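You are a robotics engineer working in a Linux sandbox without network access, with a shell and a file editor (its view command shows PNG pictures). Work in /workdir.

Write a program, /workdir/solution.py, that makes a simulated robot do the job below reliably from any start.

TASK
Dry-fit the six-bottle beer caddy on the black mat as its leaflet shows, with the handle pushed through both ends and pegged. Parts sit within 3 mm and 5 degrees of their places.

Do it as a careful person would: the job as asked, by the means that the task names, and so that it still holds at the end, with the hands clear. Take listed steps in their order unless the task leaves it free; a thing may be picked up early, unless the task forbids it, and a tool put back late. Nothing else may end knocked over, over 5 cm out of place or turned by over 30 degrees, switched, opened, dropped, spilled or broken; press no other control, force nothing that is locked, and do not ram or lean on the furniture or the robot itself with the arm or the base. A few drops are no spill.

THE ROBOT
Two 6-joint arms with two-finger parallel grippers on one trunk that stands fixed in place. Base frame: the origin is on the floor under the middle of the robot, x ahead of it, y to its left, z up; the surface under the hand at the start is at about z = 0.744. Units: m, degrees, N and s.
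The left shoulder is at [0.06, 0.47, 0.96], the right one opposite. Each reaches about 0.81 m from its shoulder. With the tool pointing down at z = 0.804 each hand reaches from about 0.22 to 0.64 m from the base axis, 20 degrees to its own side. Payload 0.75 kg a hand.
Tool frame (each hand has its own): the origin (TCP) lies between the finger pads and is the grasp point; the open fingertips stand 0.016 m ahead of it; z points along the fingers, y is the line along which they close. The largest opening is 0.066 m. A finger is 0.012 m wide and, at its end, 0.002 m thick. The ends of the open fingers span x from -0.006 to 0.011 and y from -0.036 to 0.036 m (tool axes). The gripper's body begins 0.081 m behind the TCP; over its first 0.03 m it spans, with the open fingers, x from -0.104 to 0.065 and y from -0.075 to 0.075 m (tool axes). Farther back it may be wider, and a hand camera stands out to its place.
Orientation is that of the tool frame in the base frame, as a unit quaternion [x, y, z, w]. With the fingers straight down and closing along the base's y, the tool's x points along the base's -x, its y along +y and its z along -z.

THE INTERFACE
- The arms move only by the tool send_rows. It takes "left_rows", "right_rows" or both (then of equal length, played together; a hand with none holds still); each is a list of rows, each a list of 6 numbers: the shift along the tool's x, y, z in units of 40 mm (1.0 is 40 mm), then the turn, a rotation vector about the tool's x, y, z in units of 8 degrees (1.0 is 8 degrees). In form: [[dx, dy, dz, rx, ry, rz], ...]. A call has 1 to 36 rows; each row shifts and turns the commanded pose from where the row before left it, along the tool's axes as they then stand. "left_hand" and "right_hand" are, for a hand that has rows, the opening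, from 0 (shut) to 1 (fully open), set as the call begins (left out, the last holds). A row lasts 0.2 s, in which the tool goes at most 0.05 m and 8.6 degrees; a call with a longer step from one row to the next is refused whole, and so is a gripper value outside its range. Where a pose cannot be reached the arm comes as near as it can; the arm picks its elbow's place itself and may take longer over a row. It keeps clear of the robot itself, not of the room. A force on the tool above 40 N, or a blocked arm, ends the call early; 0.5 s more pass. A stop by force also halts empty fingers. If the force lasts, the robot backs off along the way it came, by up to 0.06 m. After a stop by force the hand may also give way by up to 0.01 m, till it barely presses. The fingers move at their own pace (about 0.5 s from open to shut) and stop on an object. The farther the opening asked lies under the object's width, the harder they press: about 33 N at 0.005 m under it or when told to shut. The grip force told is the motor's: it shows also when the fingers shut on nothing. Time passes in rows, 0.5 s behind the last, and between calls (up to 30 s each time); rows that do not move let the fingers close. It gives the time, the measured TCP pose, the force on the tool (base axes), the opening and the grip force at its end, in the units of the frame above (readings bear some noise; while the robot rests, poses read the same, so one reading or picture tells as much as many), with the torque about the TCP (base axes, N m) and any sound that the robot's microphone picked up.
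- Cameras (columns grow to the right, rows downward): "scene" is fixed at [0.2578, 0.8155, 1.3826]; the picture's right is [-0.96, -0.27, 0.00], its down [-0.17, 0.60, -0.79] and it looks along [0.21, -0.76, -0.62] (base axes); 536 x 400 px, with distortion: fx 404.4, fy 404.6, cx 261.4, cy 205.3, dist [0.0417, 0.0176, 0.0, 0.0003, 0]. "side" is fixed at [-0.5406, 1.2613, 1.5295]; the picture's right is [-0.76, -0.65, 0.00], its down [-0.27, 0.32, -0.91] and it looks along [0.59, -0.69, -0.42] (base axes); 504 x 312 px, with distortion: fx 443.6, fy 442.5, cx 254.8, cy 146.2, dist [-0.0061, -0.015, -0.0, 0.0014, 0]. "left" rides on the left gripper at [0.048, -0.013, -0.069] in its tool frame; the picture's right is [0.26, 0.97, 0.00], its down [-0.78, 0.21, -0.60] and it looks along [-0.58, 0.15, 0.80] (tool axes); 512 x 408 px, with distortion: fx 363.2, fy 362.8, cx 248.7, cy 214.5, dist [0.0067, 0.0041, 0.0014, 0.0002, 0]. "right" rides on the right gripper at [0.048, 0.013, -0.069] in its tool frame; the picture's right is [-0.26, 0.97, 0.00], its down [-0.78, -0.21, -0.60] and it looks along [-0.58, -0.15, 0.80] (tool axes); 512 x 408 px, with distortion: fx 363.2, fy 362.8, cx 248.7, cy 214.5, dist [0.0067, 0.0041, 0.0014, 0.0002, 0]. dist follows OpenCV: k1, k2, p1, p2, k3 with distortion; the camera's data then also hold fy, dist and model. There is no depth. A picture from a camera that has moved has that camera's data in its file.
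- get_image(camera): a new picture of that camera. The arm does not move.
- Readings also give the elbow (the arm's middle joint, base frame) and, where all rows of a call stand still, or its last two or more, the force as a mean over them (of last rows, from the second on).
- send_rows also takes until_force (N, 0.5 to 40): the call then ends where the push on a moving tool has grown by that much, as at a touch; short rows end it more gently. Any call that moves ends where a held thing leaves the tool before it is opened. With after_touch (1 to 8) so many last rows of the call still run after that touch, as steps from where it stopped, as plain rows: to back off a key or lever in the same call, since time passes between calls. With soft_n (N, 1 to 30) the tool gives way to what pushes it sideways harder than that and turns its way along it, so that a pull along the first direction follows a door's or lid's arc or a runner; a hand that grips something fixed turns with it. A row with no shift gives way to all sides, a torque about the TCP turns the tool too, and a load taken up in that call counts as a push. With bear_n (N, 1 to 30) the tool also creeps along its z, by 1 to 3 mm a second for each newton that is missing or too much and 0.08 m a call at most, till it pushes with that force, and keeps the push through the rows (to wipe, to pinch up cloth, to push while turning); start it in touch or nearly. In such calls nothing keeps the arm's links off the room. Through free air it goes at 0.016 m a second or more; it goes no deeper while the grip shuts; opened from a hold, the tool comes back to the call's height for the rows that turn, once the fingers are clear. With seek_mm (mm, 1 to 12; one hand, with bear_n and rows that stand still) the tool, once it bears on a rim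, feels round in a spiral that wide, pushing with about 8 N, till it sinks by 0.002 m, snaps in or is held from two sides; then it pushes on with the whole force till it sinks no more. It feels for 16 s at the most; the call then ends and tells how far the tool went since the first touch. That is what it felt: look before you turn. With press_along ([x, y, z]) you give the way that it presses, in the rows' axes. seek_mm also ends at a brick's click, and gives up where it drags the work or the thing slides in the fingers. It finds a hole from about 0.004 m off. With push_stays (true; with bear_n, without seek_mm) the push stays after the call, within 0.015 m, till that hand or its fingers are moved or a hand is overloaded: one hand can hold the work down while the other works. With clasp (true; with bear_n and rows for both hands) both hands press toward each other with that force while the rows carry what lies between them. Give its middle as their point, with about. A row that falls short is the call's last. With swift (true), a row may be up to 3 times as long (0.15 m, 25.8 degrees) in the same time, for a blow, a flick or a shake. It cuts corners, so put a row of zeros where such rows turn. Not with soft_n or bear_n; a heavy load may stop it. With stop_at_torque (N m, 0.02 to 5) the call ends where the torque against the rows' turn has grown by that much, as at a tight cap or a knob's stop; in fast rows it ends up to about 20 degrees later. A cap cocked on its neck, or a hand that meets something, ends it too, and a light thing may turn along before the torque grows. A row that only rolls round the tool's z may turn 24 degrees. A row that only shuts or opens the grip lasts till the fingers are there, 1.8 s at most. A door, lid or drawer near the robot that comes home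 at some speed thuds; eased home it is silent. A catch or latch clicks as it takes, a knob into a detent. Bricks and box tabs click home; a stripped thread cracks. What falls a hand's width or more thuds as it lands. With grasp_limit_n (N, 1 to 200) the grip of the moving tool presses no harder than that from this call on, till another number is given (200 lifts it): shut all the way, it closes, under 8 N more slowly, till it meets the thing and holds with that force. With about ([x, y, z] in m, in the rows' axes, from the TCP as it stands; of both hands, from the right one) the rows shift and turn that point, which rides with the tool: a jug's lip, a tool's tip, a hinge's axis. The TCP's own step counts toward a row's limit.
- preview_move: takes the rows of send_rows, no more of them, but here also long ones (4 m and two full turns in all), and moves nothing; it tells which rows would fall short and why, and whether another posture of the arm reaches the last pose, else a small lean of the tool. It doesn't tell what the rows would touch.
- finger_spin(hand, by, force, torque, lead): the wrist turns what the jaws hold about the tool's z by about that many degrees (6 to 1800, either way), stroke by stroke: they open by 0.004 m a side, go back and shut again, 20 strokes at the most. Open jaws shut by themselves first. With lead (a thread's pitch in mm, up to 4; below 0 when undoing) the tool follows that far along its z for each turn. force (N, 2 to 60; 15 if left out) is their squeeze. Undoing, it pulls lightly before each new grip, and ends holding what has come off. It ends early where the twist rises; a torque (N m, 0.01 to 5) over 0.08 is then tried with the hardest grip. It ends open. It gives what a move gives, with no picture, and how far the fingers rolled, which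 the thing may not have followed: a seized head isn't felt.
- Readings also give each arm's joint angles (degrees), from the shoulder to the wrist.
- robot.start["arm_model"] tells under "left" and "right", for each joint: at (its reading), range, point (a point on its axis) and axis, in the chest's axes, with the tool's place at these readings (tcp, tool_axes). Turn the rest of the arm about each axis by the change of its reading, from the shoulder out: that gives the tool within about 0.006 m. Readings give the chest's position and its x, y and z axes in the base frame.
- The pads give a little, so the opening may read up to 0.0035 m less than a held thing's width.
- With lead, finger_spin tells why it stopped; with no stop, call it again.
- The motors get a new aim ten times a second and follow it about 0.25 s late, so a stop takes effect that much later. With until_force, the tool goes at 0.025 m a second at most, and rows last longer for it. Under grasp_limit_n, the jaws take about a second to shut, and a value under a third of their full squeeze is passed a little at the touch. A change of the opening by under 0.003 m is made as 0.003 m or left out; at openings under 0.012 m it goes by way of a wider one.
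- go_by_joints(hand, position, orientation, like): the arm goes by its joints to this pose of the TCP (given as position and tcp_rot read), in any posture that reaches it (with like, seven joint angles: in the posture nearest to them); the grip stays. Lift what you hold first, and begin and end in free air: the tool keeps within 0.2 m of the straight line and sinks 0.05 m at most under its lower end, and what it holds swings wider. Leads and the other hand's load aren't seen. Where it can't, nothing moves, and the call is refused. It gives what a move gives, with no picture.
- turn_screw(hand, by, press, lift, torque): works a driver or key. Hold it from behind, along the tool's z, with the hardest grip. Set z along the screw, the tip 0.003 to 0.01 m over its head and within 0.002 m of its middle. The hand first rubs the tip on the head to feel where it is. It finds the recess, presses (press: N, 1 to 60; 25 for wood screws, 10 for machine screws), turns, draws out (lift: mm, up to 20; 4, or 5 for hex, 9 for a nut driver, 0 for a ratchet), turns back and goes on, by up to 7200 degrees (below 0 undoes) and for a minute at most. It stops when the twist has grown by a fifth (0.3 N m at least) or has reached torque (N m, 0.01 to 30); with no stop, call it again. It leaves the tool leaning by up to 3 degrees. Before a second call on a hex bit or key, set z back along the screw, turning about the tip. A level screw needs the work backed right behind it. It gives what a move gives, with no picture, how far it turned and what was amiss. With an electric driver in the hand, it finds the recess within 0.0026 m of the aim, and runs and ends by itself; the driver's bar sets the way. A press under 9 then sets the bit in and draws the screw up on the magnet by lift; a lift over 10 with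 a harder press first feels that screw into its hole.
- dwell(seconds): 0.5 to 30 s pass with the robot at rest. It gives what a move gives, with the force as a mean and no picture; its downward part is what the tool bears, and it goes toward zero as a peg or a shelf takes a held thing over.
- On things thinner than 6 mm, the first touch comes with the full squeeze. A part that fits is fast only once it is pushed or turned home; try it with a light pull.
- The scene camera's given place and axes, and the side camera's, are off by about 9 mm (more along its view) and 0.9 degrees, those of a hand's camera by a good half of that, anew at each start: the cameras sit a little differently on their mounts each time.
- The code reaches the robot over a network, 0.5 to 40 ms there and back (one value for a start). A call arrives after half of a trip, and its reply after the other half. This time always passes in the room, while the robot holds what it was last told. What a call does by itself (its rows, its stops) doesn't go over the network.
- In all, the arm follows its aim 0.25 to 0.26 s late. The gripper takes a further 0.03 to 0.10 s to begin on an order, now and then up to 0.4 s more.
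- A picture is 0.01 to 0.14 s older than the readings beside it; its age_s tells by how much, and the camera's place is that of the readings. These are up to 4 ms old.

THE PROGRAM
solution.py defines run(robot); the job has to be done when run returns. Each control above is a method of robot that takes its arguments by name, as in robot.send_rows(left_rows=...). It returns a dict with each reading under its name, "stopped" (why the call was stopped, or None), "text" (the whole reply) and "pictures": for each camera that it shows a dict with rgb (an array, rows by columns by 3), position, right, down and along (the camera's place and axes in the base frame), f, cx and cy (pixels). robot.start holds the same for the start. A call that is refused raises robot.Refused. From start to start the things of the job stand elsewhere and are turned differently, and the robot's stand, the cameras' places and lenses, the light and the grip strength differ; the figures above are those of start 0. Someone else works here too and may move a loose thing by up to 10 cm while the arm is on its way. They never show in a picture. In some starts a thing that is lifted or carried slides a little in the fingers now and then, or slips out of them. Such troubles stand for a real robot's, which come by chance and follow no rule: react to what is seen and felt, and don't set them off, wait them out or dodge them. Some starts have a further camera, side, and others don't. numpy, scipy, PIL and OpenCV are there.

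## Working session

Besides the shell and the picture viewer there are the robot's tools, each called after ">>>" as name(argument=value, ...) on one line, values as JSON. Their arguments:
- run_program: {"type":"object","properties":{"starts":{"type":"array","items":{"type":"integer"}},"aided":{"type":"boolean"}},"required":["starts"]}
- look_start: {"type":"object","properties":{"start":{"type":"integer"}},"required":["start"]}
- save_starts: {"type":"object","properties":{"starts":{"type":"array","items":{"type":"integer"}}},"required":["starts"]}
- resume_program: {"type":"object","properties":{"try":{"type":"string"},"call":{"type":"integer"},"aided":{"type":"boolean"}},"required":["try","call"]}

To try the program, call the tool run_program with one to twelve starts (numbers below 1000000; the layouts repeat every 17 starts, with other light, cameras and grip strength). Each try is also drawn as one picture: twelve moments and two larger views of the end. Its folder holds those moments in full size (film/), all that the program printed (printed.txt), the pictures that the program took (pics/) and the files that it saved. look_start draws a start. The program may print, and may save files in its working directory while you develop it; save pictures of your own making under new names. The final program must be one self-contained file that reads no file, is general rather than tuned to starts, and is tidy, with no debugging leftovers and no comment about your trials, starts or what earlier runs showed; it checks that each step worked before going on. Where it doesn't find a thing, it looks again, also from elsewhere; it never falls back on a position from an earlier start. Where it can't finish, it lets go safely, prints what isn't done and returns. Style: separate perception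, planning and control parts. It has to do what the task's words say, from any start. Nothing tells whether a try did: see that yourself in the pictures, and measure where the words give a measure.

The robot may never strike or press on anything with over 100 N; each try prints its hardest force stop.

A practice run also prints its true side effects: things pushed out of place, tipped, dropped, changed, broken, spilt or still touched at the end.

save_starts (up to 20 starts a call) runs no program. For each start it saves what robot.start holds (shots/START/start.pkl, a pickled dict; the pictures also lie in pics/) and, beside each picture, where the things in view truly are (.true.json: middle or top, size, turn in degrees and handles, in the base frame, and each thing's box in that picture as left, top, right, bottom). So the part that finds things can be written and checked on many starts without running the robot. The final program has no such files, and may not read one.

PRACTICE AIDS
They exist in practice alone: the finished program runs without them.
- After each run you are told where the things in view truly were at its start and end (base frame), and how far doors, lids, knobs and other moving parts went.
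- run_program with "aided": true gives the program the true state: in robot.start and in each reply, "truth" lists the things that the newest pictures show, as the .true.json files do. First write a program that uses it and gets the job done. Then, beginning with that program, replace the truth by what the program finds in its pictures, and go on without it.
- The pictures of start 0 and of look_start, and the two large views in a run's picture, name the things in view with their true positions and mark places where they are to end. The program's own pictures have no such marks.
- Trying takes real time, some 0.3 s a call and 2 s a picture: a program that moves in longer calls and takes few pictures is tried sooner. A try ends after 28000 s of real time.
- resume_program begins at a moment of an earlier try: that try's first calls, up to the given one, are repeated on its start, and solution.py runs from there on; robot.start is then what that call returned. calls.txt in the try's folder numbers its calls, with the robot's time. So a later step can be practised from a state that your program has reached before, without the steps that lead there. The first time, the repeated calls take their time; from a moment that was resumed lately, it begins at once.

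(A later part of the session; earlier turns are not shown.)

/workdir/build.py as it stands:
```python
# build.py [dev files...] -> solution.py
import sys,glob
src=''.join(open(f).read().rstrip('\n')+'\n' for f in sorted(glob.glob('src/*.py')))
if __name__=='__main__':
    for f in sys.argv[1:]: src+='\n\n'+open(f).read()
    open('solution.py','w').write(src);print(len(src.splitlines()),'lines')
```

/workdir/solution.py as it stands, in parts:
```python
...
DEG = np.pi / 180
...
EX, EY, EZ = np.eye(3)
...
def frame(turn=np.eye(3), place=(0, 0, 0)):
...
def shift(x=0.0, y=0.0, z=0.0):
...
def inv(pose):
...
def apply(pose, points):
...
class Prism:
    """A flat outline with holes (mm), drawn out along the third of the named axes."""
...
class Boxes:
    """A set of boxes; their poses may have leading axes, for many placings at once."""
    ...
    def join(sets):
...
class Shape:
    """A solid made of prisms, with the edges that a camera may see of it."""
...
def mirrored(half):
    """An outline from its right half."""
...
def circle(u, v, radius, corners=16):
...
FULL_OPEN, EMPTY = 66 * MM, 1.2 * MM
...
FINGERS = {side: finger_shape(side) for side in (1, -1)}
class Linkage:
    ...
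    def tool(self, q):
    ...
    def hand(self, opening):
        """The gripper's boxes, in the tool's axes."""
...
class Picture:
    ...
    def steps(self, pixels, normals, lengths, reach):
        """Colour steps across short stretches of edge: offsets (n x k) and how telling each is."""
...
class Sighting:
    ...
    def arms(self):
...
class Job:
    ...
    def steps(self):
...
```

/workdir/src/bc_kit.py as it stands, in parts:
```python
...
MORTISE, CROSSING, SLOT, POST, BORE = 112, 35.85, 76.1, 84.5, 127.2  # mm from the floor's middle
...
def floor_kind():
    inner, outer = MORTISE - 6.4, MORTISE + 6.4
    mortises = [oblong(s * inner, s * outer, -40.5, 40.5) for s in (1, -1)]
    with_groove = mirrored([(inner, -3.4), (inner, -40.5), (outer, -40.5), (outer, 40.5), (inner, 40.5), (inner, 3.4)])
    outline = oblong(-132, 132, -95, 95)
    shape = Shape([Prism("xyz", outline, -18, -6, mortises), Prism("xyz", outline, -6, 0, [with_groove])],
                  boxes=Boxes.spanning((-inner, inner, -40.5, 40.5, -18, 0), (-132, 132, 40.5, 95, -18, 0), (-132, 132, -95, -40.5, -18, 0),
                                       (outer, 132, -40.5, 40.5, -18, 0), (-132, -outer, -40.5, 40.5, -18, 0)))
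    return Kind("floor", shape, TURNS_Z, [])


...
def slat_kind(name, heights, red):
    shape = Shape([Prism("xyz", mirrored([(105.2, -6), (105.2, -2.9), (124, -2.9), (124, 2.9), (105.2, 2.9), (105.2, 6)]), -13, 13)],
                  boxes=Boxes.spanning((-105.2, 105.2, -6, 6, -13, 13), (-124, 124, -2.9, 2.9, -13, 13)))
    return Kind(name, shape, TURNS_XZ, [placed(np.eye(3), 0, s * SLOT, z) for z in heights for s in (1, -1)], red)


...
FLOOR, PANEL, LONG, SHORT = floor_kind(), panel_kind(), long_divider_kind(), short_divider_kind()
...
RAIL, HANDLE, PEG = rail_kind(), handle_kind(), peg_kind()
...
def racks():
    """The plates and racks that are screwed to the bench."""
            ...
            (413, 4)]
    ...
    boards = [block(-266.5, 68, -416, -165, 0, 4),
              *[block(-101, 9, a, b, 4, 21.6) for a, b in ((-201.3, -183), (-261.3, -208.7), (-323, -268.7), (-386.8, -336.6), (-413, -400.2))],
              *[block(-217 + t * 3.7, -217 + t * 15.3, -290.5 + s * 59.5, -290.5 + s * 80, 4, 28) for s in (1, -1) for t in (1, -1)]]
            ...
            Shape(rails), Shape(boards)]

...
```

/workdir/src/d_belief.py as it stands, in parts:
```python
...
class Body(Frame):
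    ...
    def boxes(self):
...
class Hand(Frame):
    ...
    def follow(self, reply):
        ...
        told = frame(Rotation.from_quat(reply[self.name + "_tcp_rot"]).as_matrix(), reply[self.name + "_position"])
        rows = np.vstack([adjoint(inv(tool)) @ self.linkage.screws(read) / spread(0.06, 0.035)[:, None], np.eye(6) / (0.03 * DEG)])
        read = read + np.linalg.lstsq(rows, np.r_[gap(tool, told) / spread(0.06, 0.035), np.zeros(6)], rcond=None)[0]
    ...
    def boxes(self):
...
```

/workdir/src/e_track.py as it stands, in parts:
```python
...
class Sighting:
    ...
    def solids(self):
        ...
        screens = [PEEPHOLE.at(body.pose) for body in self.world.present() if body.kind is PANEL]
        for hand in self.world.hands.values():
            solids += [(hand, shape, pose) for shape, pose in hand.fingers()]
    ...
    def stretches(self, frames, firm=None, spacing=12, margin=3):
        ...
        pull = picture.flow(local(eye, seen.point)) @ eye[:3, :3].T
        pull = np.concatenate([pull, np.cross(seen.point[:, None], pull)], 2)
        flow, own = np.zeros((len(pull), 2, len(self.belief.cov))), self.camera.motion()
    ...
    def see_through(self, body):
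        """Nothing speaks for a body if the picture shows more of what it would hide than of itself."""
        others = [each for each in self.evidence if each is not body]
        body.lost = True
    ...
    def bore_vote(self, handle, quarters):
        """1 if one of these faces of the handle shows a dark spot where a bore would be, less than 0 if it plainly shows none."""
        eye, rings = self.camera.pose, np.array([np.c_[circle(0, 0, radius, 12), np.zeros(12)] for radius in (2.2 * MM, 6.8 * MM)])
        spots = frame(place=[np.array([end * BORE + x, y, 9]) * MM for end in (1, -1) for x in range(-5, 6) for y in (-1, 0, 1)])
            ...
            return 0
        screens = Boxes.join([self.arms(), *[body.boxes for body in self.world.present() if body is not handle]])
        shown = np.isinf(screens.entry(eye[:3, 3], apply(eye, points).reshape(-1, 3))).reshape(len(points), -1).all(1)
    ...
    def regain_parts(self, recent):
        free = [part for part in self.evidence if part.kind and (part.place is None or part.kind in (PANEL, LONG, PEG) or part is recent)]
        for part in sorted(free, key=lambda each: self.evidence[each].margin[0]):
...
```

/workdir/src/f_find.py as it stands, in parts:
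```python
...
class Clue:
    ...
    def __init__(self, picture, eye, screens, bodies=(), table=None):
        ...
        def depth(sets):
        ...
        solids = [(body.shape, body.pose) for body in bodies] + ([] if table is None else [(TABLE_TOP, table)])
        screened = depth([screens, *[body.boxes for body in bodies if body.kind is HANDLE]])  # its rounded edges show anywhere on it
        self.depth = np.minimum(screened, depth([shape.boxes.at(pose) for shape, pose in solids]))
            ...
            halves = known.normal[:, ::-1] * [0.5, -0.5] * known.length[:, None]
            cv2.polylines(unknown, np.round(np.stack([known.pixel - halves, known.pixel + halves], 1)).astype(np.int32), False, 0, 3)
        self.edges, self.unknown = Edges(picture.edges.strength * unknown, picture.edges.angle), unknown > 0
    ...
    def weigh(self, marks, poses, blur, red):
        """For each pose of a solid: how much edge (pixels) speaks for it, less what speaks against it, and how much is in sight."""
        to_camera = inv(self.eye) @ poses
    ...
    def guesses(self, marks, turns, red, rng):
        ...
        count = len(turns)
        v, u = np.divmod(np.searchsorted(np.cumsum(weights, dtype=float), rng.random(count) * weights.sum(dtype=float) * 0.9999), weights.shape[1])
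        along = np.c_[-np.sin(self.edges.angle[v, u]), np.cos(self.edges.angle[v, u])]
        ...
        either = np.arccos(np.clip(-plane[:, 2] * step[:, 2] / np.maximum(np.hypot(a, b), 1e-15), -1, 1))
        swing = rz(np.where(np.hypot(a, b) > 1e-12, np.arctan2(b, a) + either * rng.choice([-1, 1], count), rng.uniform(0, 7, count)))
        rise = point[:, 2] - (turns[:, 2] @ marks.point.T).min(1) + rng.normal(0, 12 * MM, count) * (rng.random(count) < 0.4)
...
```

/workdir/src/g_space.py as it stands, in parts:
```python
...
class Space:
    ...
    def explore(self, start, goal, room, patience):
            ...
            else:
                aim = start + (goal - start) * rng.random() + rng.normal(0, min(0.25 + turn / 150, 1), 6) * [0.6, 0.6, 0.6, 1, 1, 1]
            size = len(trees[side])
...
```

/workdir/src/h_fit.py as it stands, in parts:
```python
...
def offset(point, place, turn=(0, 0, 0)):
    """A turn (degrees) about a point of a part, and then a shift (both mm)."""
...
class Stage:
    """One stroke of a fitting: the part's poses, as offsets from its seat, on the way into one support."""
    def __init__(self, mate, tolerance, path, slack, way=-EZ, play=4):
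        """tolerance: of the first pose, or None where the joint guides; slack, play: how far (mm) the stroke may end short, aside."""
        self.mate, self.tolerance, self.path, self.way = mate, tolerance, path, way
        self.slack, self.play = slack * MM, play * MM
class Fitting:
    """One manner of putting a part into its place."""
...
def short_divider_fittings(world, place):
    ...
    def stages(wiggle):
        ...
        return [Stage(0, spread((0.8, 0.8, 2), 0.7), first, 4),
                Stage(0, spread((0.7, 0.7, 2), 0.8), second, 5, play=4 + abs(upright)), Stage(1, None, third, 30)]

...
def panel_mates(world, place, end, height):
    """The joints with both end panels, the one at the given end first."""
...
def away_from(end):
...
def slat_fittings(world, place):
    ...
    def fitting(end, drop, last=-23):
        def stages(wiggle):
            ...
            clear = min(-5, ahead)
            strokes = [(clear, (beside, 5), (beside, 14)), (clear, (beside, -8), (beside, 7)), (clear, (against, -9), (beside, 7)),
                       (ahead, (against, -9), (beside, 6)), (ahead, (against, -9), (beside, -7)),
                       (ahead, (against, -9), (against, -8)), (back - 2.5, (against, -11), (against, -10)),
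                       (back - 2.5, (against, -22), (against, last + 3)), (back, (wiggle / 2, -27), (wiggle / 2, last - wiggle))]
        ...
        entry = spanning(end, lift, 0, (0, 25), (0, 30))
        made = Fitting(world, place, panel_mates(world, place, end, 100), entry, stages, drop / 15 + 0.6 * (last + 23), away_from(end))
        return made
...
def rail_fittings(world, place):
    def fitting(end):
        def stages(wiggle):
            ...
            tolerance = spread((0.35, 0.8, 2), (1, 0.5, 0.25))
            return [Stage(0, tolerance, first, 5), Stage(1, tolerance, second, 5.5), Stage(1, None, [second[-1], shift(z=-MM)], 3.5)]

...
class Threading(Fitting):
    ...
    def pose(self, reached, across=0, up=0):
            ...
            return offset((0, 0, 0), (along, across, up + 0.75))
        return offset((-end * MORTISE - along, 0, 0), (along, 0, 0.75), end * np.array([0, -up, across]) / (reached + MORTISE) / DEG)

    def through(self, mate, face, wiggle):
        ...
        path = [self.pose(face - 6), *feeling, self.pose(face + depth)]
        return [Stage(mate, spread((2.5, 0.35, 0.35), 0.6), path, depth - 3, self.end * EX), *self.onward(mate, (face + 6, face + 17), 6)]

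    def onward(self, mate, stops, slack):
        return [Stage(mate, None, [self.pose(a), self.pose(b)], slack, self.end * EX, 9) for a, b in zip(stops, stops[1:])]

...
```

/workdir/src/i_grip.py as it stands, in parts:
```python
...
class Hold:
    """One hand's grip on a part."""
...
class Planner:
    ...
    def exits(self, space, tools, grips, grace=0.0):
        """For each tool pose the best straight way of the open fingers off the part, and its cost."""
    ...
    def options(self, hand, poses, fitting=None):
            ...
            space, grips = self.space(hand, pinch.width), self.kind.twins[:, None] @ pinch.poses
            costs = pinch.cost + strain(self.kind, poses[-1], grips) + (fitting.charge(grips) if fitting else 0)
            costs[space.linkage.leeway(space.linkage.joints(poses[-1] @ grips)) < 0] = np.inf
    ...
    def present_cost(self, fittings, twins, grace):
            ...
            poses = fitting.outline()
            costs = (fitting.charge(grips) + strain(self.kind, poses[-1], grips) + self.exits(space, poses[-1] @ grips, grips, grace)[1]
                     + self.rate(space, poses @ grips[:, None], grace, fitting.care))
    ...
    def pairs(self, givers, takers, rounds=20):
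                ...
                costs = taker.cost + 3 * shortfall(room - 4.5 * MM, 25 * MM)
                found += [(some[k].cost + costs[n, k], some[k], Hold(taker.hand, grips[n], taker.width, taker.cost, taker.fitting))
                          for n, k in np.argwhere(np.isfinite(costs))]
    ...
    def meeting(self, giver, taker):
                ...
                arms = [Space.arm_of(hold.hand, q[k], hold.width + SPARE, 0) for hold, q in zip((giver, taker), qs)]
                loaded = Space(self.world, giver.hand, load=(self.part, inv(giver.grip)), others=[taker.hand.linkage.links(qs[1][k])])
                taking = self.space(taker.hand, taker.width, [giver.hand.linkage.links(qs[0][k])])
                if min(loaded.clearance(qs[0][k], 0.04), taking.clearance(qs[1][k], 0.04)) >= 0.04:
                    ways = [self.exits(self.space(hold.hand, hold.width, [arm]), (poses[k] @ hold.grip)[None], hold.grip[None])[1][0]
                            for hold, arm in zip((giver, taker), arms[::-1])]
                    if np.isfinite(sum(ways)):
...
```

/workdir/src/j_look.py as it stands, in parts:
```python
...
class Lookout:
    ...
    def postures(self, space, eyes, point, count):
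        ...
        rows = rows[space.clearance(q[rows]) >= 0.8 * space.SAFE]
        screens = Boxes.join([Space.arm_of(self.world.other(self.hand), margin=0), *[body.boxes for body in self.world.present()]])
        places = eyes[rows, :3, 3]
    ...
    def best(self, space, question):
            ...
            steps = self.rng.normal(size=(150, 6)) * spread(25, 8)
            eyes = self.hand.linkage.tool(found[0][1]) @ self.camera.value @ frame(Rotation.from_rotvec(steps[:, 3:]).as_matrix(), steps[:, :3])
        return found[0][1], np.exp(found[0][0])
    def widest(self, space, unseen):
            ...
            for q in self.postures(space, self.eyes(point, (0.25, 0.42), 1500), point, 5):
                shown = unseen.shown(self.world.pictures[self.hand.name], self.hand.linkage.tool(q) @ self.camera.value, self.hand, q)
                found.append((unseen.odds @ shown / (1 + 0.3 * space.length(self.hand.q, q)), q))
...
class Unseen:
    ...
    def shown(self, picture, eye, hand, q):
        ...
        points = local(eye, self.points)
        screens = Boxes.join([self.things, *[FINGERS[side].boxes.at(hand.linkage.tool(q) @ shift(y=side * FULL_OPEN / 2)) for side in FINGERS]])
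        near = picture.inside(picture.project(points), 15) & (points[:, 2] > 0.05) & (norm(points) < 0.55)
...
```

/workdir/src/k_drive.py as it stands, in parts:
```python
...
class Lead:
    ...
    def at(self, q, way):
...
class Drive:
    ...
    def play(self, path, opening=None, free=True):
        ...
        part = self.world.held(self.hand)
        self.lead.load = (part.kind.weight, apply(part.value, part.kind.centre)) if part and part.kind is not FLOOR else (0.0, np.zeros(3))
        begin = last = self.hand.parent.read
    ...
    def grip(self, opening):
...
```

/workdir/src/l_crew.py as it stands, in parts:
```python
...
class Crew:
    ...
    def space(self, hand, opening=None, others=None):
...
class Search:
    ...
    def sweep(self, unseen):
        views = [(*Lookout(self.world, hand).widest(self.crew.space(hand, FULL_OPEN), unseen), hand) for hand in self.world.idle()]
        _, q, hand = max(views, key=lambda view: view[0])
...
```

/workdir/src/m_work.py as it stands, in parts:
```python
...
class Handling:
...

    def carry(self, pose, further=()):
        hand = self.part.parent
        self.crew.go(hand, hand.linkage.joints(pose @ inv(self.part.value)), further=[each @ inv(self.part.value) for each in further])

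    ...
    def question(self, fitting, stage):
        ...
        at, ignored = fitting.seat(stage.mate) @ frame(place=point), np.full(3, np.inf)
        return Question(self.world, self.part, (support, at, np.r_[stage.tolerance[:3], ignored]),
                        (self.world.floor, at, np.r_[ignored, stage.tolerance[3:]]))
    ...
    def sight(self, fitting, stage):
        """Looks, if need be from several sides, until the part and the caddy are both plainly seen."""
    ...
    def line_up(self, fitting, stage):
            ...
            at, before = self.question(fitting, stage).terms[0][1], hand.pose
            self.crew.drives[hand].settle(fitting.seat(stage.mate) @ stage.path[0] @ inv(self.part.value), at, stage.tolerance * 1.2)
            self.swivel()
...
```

```bash
cd /workdir; cat dev/ed.py; cp solution.py /tmp/sol_before.py
cat > /tmp/wrap.py <<'EOF'
import re
def brk(path, marker, after, indent=None):
    """Break the line that contains marker+after between the two; align to the innermost open bracket unless told."""
    lines = open(path).read().split('\n')
    hits = [k for k,l in enumerate(lines) if marker+' '+after in l and len(l)>130]
    assert len(hits)==1,(path,marker,hits)
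    l = lines[hits[0]]; i = l.index(marker+' '+after)+len(marker)
    head, tail = l[:i], l[i+1:]
    stack=[]
    for j,c in enumerate(head):
        if c in '([{': stack.append(j)
        elif c in ')]}' and stack: stack.pop()
    col = indent if indent is not None else stack[-1]+1
    lines[hits[0]] = head+'\n'+' '*col+tail
    open(path,'w').write('\n'.join(lines))
def sub(path,a,b):
    s=open(path).read(); assert s.count(a)==1,(path,a); open(path,'w').write(s.replace(a,b))
p='src/bc_kit.py'
sub(p,"""(-132, 132, 40.5, 95, -18, 0), (-132, 132, -95, -40.5, -18, 0),
                                       (outer,""","""
                                       (-132, 132, 40.5, 95, -18, 0), (-132, 132, -95, -40.5, -18, 0),
                                       (outer,""")
sub(p,"-18, 0), \n","-18, 0),\n")
sub(p,"""    shape = Shape([Prism("xyz", mirrored([(105.2, -6), (105.2, -2.9), (124, -2.9), (124, 2.9), (105.2, 2.9), (105.2, 6)]), -13, 13)],""",
"""    half = [(105.2, -6), (105.2, -2.9), (124, -2.9), (124, 2.9), (105.2, 2.9), (105.2, 6)]
    shape = Shape([Prism("xyz", mirrored(half), -13, 13)],""")
brk(p,"4, 21.6)","for a, b")
brk(p,"4, 28)","for s in")
brk('src/d_belief.py',"[:, None],","np.eye(6) / (0.03")
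sub('src/e_track.py',"        eye, rings = self.camera.pose, np.array([np.c_[circle(0, 0, radius, 12)","        eye = self.camera.pose\n        rings = np.array([np.c_[circle(0, 0, radius, 12)")
brk('src/e_track.py',"in self.evidence","if part.kind and (part.place")
p='src/f_find.py'
sub(p,"""        screened = depth([screens, *[body.boxes for body in bodies if body.kind is HANDLE]])  # its rounded edges show anywhere on it""",
"""        rounded = [body.boxes for body in bodies if body.kind is HANDLE]  # its edges may show anywhere on it
        screened = depth([screens, *rounded])""")
sub(p,"""            cv2.polylines(unknown, np.round(np.stack([known.pixel - halves, known.pixel + halves], 1)).astype(np.int32), False, 0, 3)""",
"""            lines = np.round(np.stack([known.pixel - halves, known.pixel + halves], 1)).astype(np.int32)
            cv2.polylines(unknown, lines, False, 0, 3)""")
sub(p,"For each pose of a solid: how much edge (pixels) speaks for it, less what speaks against it, and how much is in sight.","For each pose of a solid: how much edge (pixels) speaks for it on balance, and how much is in sight.")
sub(p,"""        v, u = np.divmod(np.searchsorted(np.cumsum(weights, dtype=float), rng.random(count) * weights.sum(dtype=float) * 0.9999), weights.shape[1])""",
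"""        drawn = np.searchsorted(np.cumsum(weights, dtype=float), rng.random(count) * weights.sum(dtype=float) * 0.9999)
        v, u = np.divmod(drawn, weights.shape[1])""")
brk(p,"rng.choice([-1, 1], count),","rng.uniform(0, 7")
sub('src/g_space.py',"""                aim = start + (goal - start) * rng.random() + rng.normal(0, min(0.25 + turn / 150, 1), 6) * [0.6, 0.6, 0.6, 1, 1, 1]""",
"""                scatter = rng.normal(0, min(0.25 + turn / 150, 1), 6) * [0.6, 0.6, 0.6, 1, 1, 1]
                aim = start + (goal - start) * rng.random() + scatter""")
p='src/h_fit.py'
sub(p,"where the joint guides; slack, play:","where the joint guides;\n        slack, play:")
sub(p,"""(clear, (beside, -8), (beside, 7)), (clear, (against, -9), (beside, 7)),
""","""(clear, (beside, -8), (beside, 7)),
                       (clear, (against, -9), (beside, 7)),
""")
sub(p,"""        made = Fitting(world, place, panel_mates(world, place, end, 100), entry, stages, drop / 15 + 0.6 * (last + 23), away_from(end))""",
"""        cost = drop / 15 + 0.6 * (last + 23)
        made = Fitting(world, place, panel_mates(world, place, end, 100), entry, stages, cost, away_from(end))""")
brk(p,"second, 5.5),","Stage(1, None")
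sub(p,"""        return offset((-end * MORTISE - along, 0, 0), (along, 0, 0.75), end * np.array([0, -up, across]) / (reached + MORTISE) / DEG)""",
"""        swing = end * np.array([0, -up, across]) / (reached + MORTISE) / DEG
        return offset((-end * MORTISE - along, 0, 0), (along, 0, 0.75), swing)""")
brk(p,"self.end * EX),","*self.onward(mate")
p='src/i_grip.py'
brk(p,"poses[-1], grips)","+ self.exits")
brk(p,"costs[n, k], some[k],","Hold(taker.hand")
brk(p,"inv(giver.grip)),","others=")
sub(p,"""                    ways = [self.exits(self.space(hold.hand, hold.width, [arm]), (poses[k] @ hold.grip)[None], hold.grip[None])[1][0]""",
"""                    ways = [self.exits(self.space(hold.hand, hold.width, [arm]), (poses[k] @ hold.grip)[None],
                                       hold.grip[None])[1][0]""")
p='src/j_look.py'
brk(p,"margin=0),","*[body.boxes")
sub(p,"""            eyes = self.hand.linkage.tool(found[0][1]) @ self.camera.value @ frame(Rotation.from_rotvec(steps[:, 3:]).as_matrix(), steps[:, :3])""",
"""            nudges = frame(Rotation.from_rotvec(steps[:, 3:]).as_matrix(), steps[:, :3])
            eyes = self.hand.linkage.tool(found[0][1]) @ self.camera.value @ nudges""")
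sub(p,"""                shown = unseen.shown(self.world.pictures[self.hand.name], self.hand.linkage.tool(q) @ self.camera.value, self.hand, q)""",
"""                eye = self.hand.linkage.tool(q) @ self.camera.value
                shown = unseen.shown(self.world.pictures[self.hand.name], eye, self.hand, q)""")
sub(p,"""        screens = Boxes.join([self.things, *[FINGERS[side].boxes.at(hand.linkage.tool(q) @ shift(y=side * FULL_OPEN / 2)) for side in FINGERS]])""",
"""        fingers = [FINGERS[side].boxes.at(hand.linkage.tool(q) @ shift(y=side * FULL_OPEN / 2)) for side in FINGERS]
        screens = Boxes.join([self.things, *fingers])""")
sub('src/k_drive.py',"""        self.lead.load = (part.kind.weight, apply(part.value, part.kind.centre)) if part and part.kind is not FLOOR else (0.0, np.zeros(3))""",
"""        borne = part and part.kind is not FLOOR
        self.lead.load = (part.kind.weight, apply(part.value, part.kind.centre)) if borne else (0.0, np.zeros(3))""")
brk('src/l_crew.py',"unseen), hand)","for hand in")
brk('src/m_work.py',"inv(self.part.value)),","further=")
brk('src/m_work.py',"@ inv(self.part.value), at,","stage.tolerance")
EOF
python3 /tmp/wrap.py && python3 build.py && diff /tmp/sol_before.py solution.py | grep '^>' | cut -c1-150; awk 'length>130' solution.py | wc -l
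```

```text
def sub(p,*pairs):
    p='/workdir/'+p;s=open(p).read()
    for a,b in zip(pairs[::2],pairs[1::2]):
        assert a in s,(p,a)
        s=s.replace(a,b)
    open(p,'w').write(s)
def between(p,a,b,new):
    p='/workdir/'+p;s=open(p).read();i=s.index(a);j=s.index(b,i+1) if b else len(s)
    open(p,'w').write(s[:i]+new+s[j:])
3570 lines
>                   boxes=Boxes.spanning((-inner, inner, -40.5, 40.5, -18, 0),
>                                        (-132, 132, 40.5, 95, -18, 0), (-132, 132, -95, -40.5, -18, 0),
>     half = [(105.2, -6), (105.2, -2.9), (124, -2.9), (124, 2.9), (105.2, 2.9), (105.2, 6)]
>     shape = Shape([Prism("xyz", mirrored(half), -13, 13)],
>               *[block(-101, 9, a, b, 4, 21.6)
>                 for a, b in ((-201.3, -183), (-261.3, -208.7), (-323, -268.7), (-386.8, -336.6), (-413, -400.2))],
>               *[block(-217 + t * 3.7, -217 + t * 15.3, -290.5 + s * 59.5, -290.5 + s * 80, 4, 28)
>                 for s in (1, -1) for t in (1, -1)]]
>         rows = np.vstack([adjoint(inv(tool)) @ self.linkage.screws(read) / spread(0.06, 0.035)[:, None],
>                           np.eye(6) / (0.03 * DEG)])
>         eye = self.camera.pose
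>         rings = np.array([np.c_[circle(0, 0, radius, 12), np.zeros(12)] for radius in (2.2 * MM, 6.8 * MM)])
>         free = [part for part in self.evidence
>                 if part.kind and (part.place is None or part.kind in (PANEL, LONG, PEG) or part is recent)]
>         rounded = [body.boxes for body in bodies if body.kind is HANDLE]  # its edges may show anywhere on it
>         screened = depth([screens, *rounded])
>             lines = np.round(np.stack([known.pixel - halves, known.pixel + halves], 1)).astype(np.int32)
>             cv2.polylines(unknown, lines, False, 0, 3)
>         """For each pose of a solid: how much edge (pixels) speaks for it on balance, and how much is in sight."""
>         drawn = np.searchsorted(np.cumsum(weights, dtype=float), rng.random(count) * weights.sum(dtype=float) * 0.9999)
>         v, u = np.divmod(drawn, weights.shape[1])
>         swing = rz(np.where(np.hypot(a, b) > 1e-12, np.arctan2(b, a) + either * rng.choice([-1, 1], count),
>                             rng.uniform(0, 7, count)))
>                 scatter = rng.normal(0, min(0.25 + turn / 150, 1), 6) * [0.6, 0.6, 0.6, 1, 1, 1]
>                 aim = start + (goal - start) * rng.random() + scatter
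>         """tolerance: of the first pose, or None where the joint guides;
>         slack, play: how far (mm) the stroke may end short, aside."""
>             strokes = [(clear, (beside, 5), (beside, 14)), (clear, (beside, -8), (beside, 7)),
>                        (clear, (against, -9), (beside, 7)),
>         cost = drop / 15 + 0.6 * (last + 23)
>         made = Fitting(world, place, panel_mates(world, place, end, 100), entry, stages, cost, away_from(end))
>             return [Stage(0, tolerance, first, 5), Stage(1, tolerance, second, 5.5),
>                     Stage(1, None, [second[-1], shift(z=-MM)], 3.5)]
>         swing = end * np.array([0, -up, across]) / (reached + MORTISE) / DEG
>         return offset((-end * MORTISE - along, 0, 0), (along, 0, 0.75), swing)
>         return [Stage(mate, spread((2.5, 0.35, 0.35), 0.6), path, depth - 3, self.end * EX),
>                 *self.onward(mate, (face + 6, face + 17), 6)]
>             costs = (fitting.charge(grips) + strain(self.kind, poses[-1], grips)
>                      + self.exits(space, poses[-1] @ grips, grips, grace)[1]
>                 found += [(some[k].cost + costs[n, k], some[k],
>                            Hold(taker.hand, grips[n], taker.width, taker.cost, taker.fitting))
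>                 loaded = Space(self.world, giver.hand, load=(self.part, inv(giver.grip)),
>                                others=[taker.hand.linkage.links(qs[1][k])])
>                     ways = [self.exits(self.space(hold.hand, hold.width, [arm]), (poses[k] @ hold.grip)[None],
>                                        hold.grip[None])[1][0]
>         screens = Boxes.join([Space.arm_of(self.world.other(self.hand), margin=0),
>                               *[body.boxes for body in self.world.present()]])
>             nudges = frame(Rotation.from_rotvec(steps[:, 3:]).as_matrix(), steps[:, :3])
>             eyes = self.hand.linkage.tool(found[0][1]) @ self.camera.value @ nudges
>                 eye = self.hand.linkage.tool(q) @ self.camera.value
>                 shown = unseen.shown(self.world.pictures[self.hand.name], eye, self.hand, q)
>         fingers = [FINGERS[side].boxes.at(hand.linkage.tool(q) @ shift(y=side * FULL_OPEN / 2)) for side in FINGERS]
>         screens = Boxes.join([self.things, *fingers])
>         borne = part and part.kind is not FLOOR
>         self.lead.load = (part.kind.weight, apply(part.value, part.kind.centre)) if borne else (0.0, np.zeros(3))
>         views = [(*Lookout(self.world, hand).widest(self.crew.space(hand, FULL_OPEN), unseen), hand)
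>                  for hand in self.world.idle()]
>         self.crew.go(hand, hand.linkage.joints(pose @ inv(self.part.value)),
>                      further=[each @ inv(self.part.value) for each in further])
>             self.crew.drives[hand].settle(fitting.seat(stage.mate) @ stage.path[0] @ inv(self.part.value), at,
>                                           stage.tolerance * 1.2)
0
```

```bash
cd /workdir; grep -n "^# -----" solution.py; sed -n 103,114p src/k_drive.py; sed -n 284,296p src/e_track.py; python3 -m pyflakes solution.py 2>&1 | head
```

```text
16:# ---------------------------------------------------------------- rigid motions
127:# ---------------------------------------------------------------- solids
363:# ---------------------------------------------------------------- the robot
482:# ---------------------------------------------------------------- the kit and its bench
619:# ---------------------------------------------------------------- perception: one picture
817:# ---------------------------------------------------------------- perception: what is believed, and how surely
1182:# ---------------------------------------------------------------- perception: matching edges
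1511:# ---------------------------------------------------------------- perception: finding what is not where it was
1719:# ---------------------------------------------------------------- planning: free space and ways through it
1877:# ---------------------------------------------------------------- planning: how each part goes in
2164:# ---------------------------------------------------------------- planning: grips and hand-overs
2482:# ---------------------------------------------------------------- planning: where to look from
2619:# ---------------------------------------------------------------- control: moving the soft arms
2802:# ---------------------------------------------------------------- control: both arms and the cameras
2975:# ---------------------------------------------------------------- control: taking, handing over and fitting a part
3384:# ---------------------------------------------------------------- control: the whole job
                raise Trouble(f"the {self.hand.name} arm was stopped: {stopped}")

    def play(self, path, opening=None, free=True):
        """Leads the joints through true angles, one set for each row."""
        part = self.world.held(self.hand)
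        borne = part and part.kind is not FLOOR
        self.lead.load = (part.kind.weight, apply(part.value, part.kind.centre)) if borne else (0.0, np.zeros(3))
        begin = last = self.hand.parent.read
        command, way, aims = self.linkage.joints(self.aim), self.lead.way, []
        travelled = np.zeros(6)
        for q in path:
            read = self.hand.reading_for(q)

    def bore_vote(self, handle, quarters):
        """1 if one of these faces of the handle shows a dark spot where a bore would be, less than 0 if it plainly shows none."""
        eye = self.camera.pose
        rings = np.array([np.c_[circle(0, 0, radius, 12), np.zeros(12)] for radius in (2.2 * MM, 6.8 * MM)])
        spots = frame(place=[np.array([end * BORE + x, y, 9]) * MM for end in (1, -1) for x in range(-5, 6) for y in (-1, 0, 1)])
        spots = (inv(eye) @ handle.pose @ frame(rx(np.array(quarters) * 90 * DEG))[:, None] @ spots).reshape(-1, 4, 4)
        places, points = spots[:, :3, 3], np.array([apply(spot, rings) for spot in spots])
        sizes = -9 * MM * self.picture.focal[0] * np.sum(places * spots[:, :3, 2], 1) / norm(places) ** 2
        points = points[(sizes > 3.2) & (places[:, 2] > 0.03) & self.picture.inside(self.picture.project(points)).all((1, 2))]
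        if not len(points):
            return 0
        screens = Boxes.join([self.arms(), *[body.boxes for body in self.world.present() if body is not handle]])
python3.13: No module named pyflakes
```

```bash
cd /workdir; python3 - <<'EOF'
p='src/a_math.py'
s=open(p).read()
doc='''"""Dry-fits the six-bottle beer caddy with both arms.

Perception matches the edges of modelled parts in the pictures, and keeps one estimate of the parts, the cameras and the arms.
Planning chooses grips, hand-overs, free ways and the strokes of each joint from that estimate.
Control carries them out in the leaflet's order, checks each by sight and touch, and mends what has gone wrong.
"""
'''
assert not s.startswith('"""')
open(p,'w').write(doc+s)
EOF
python3 build.py && python3 -c "import solution" && cp -r src src_bak_ctx21 && md5sum solution.py
```

```text
3576 lines
dd2dfb7cb21bb219b9f1740490b302b3  solution.py
```

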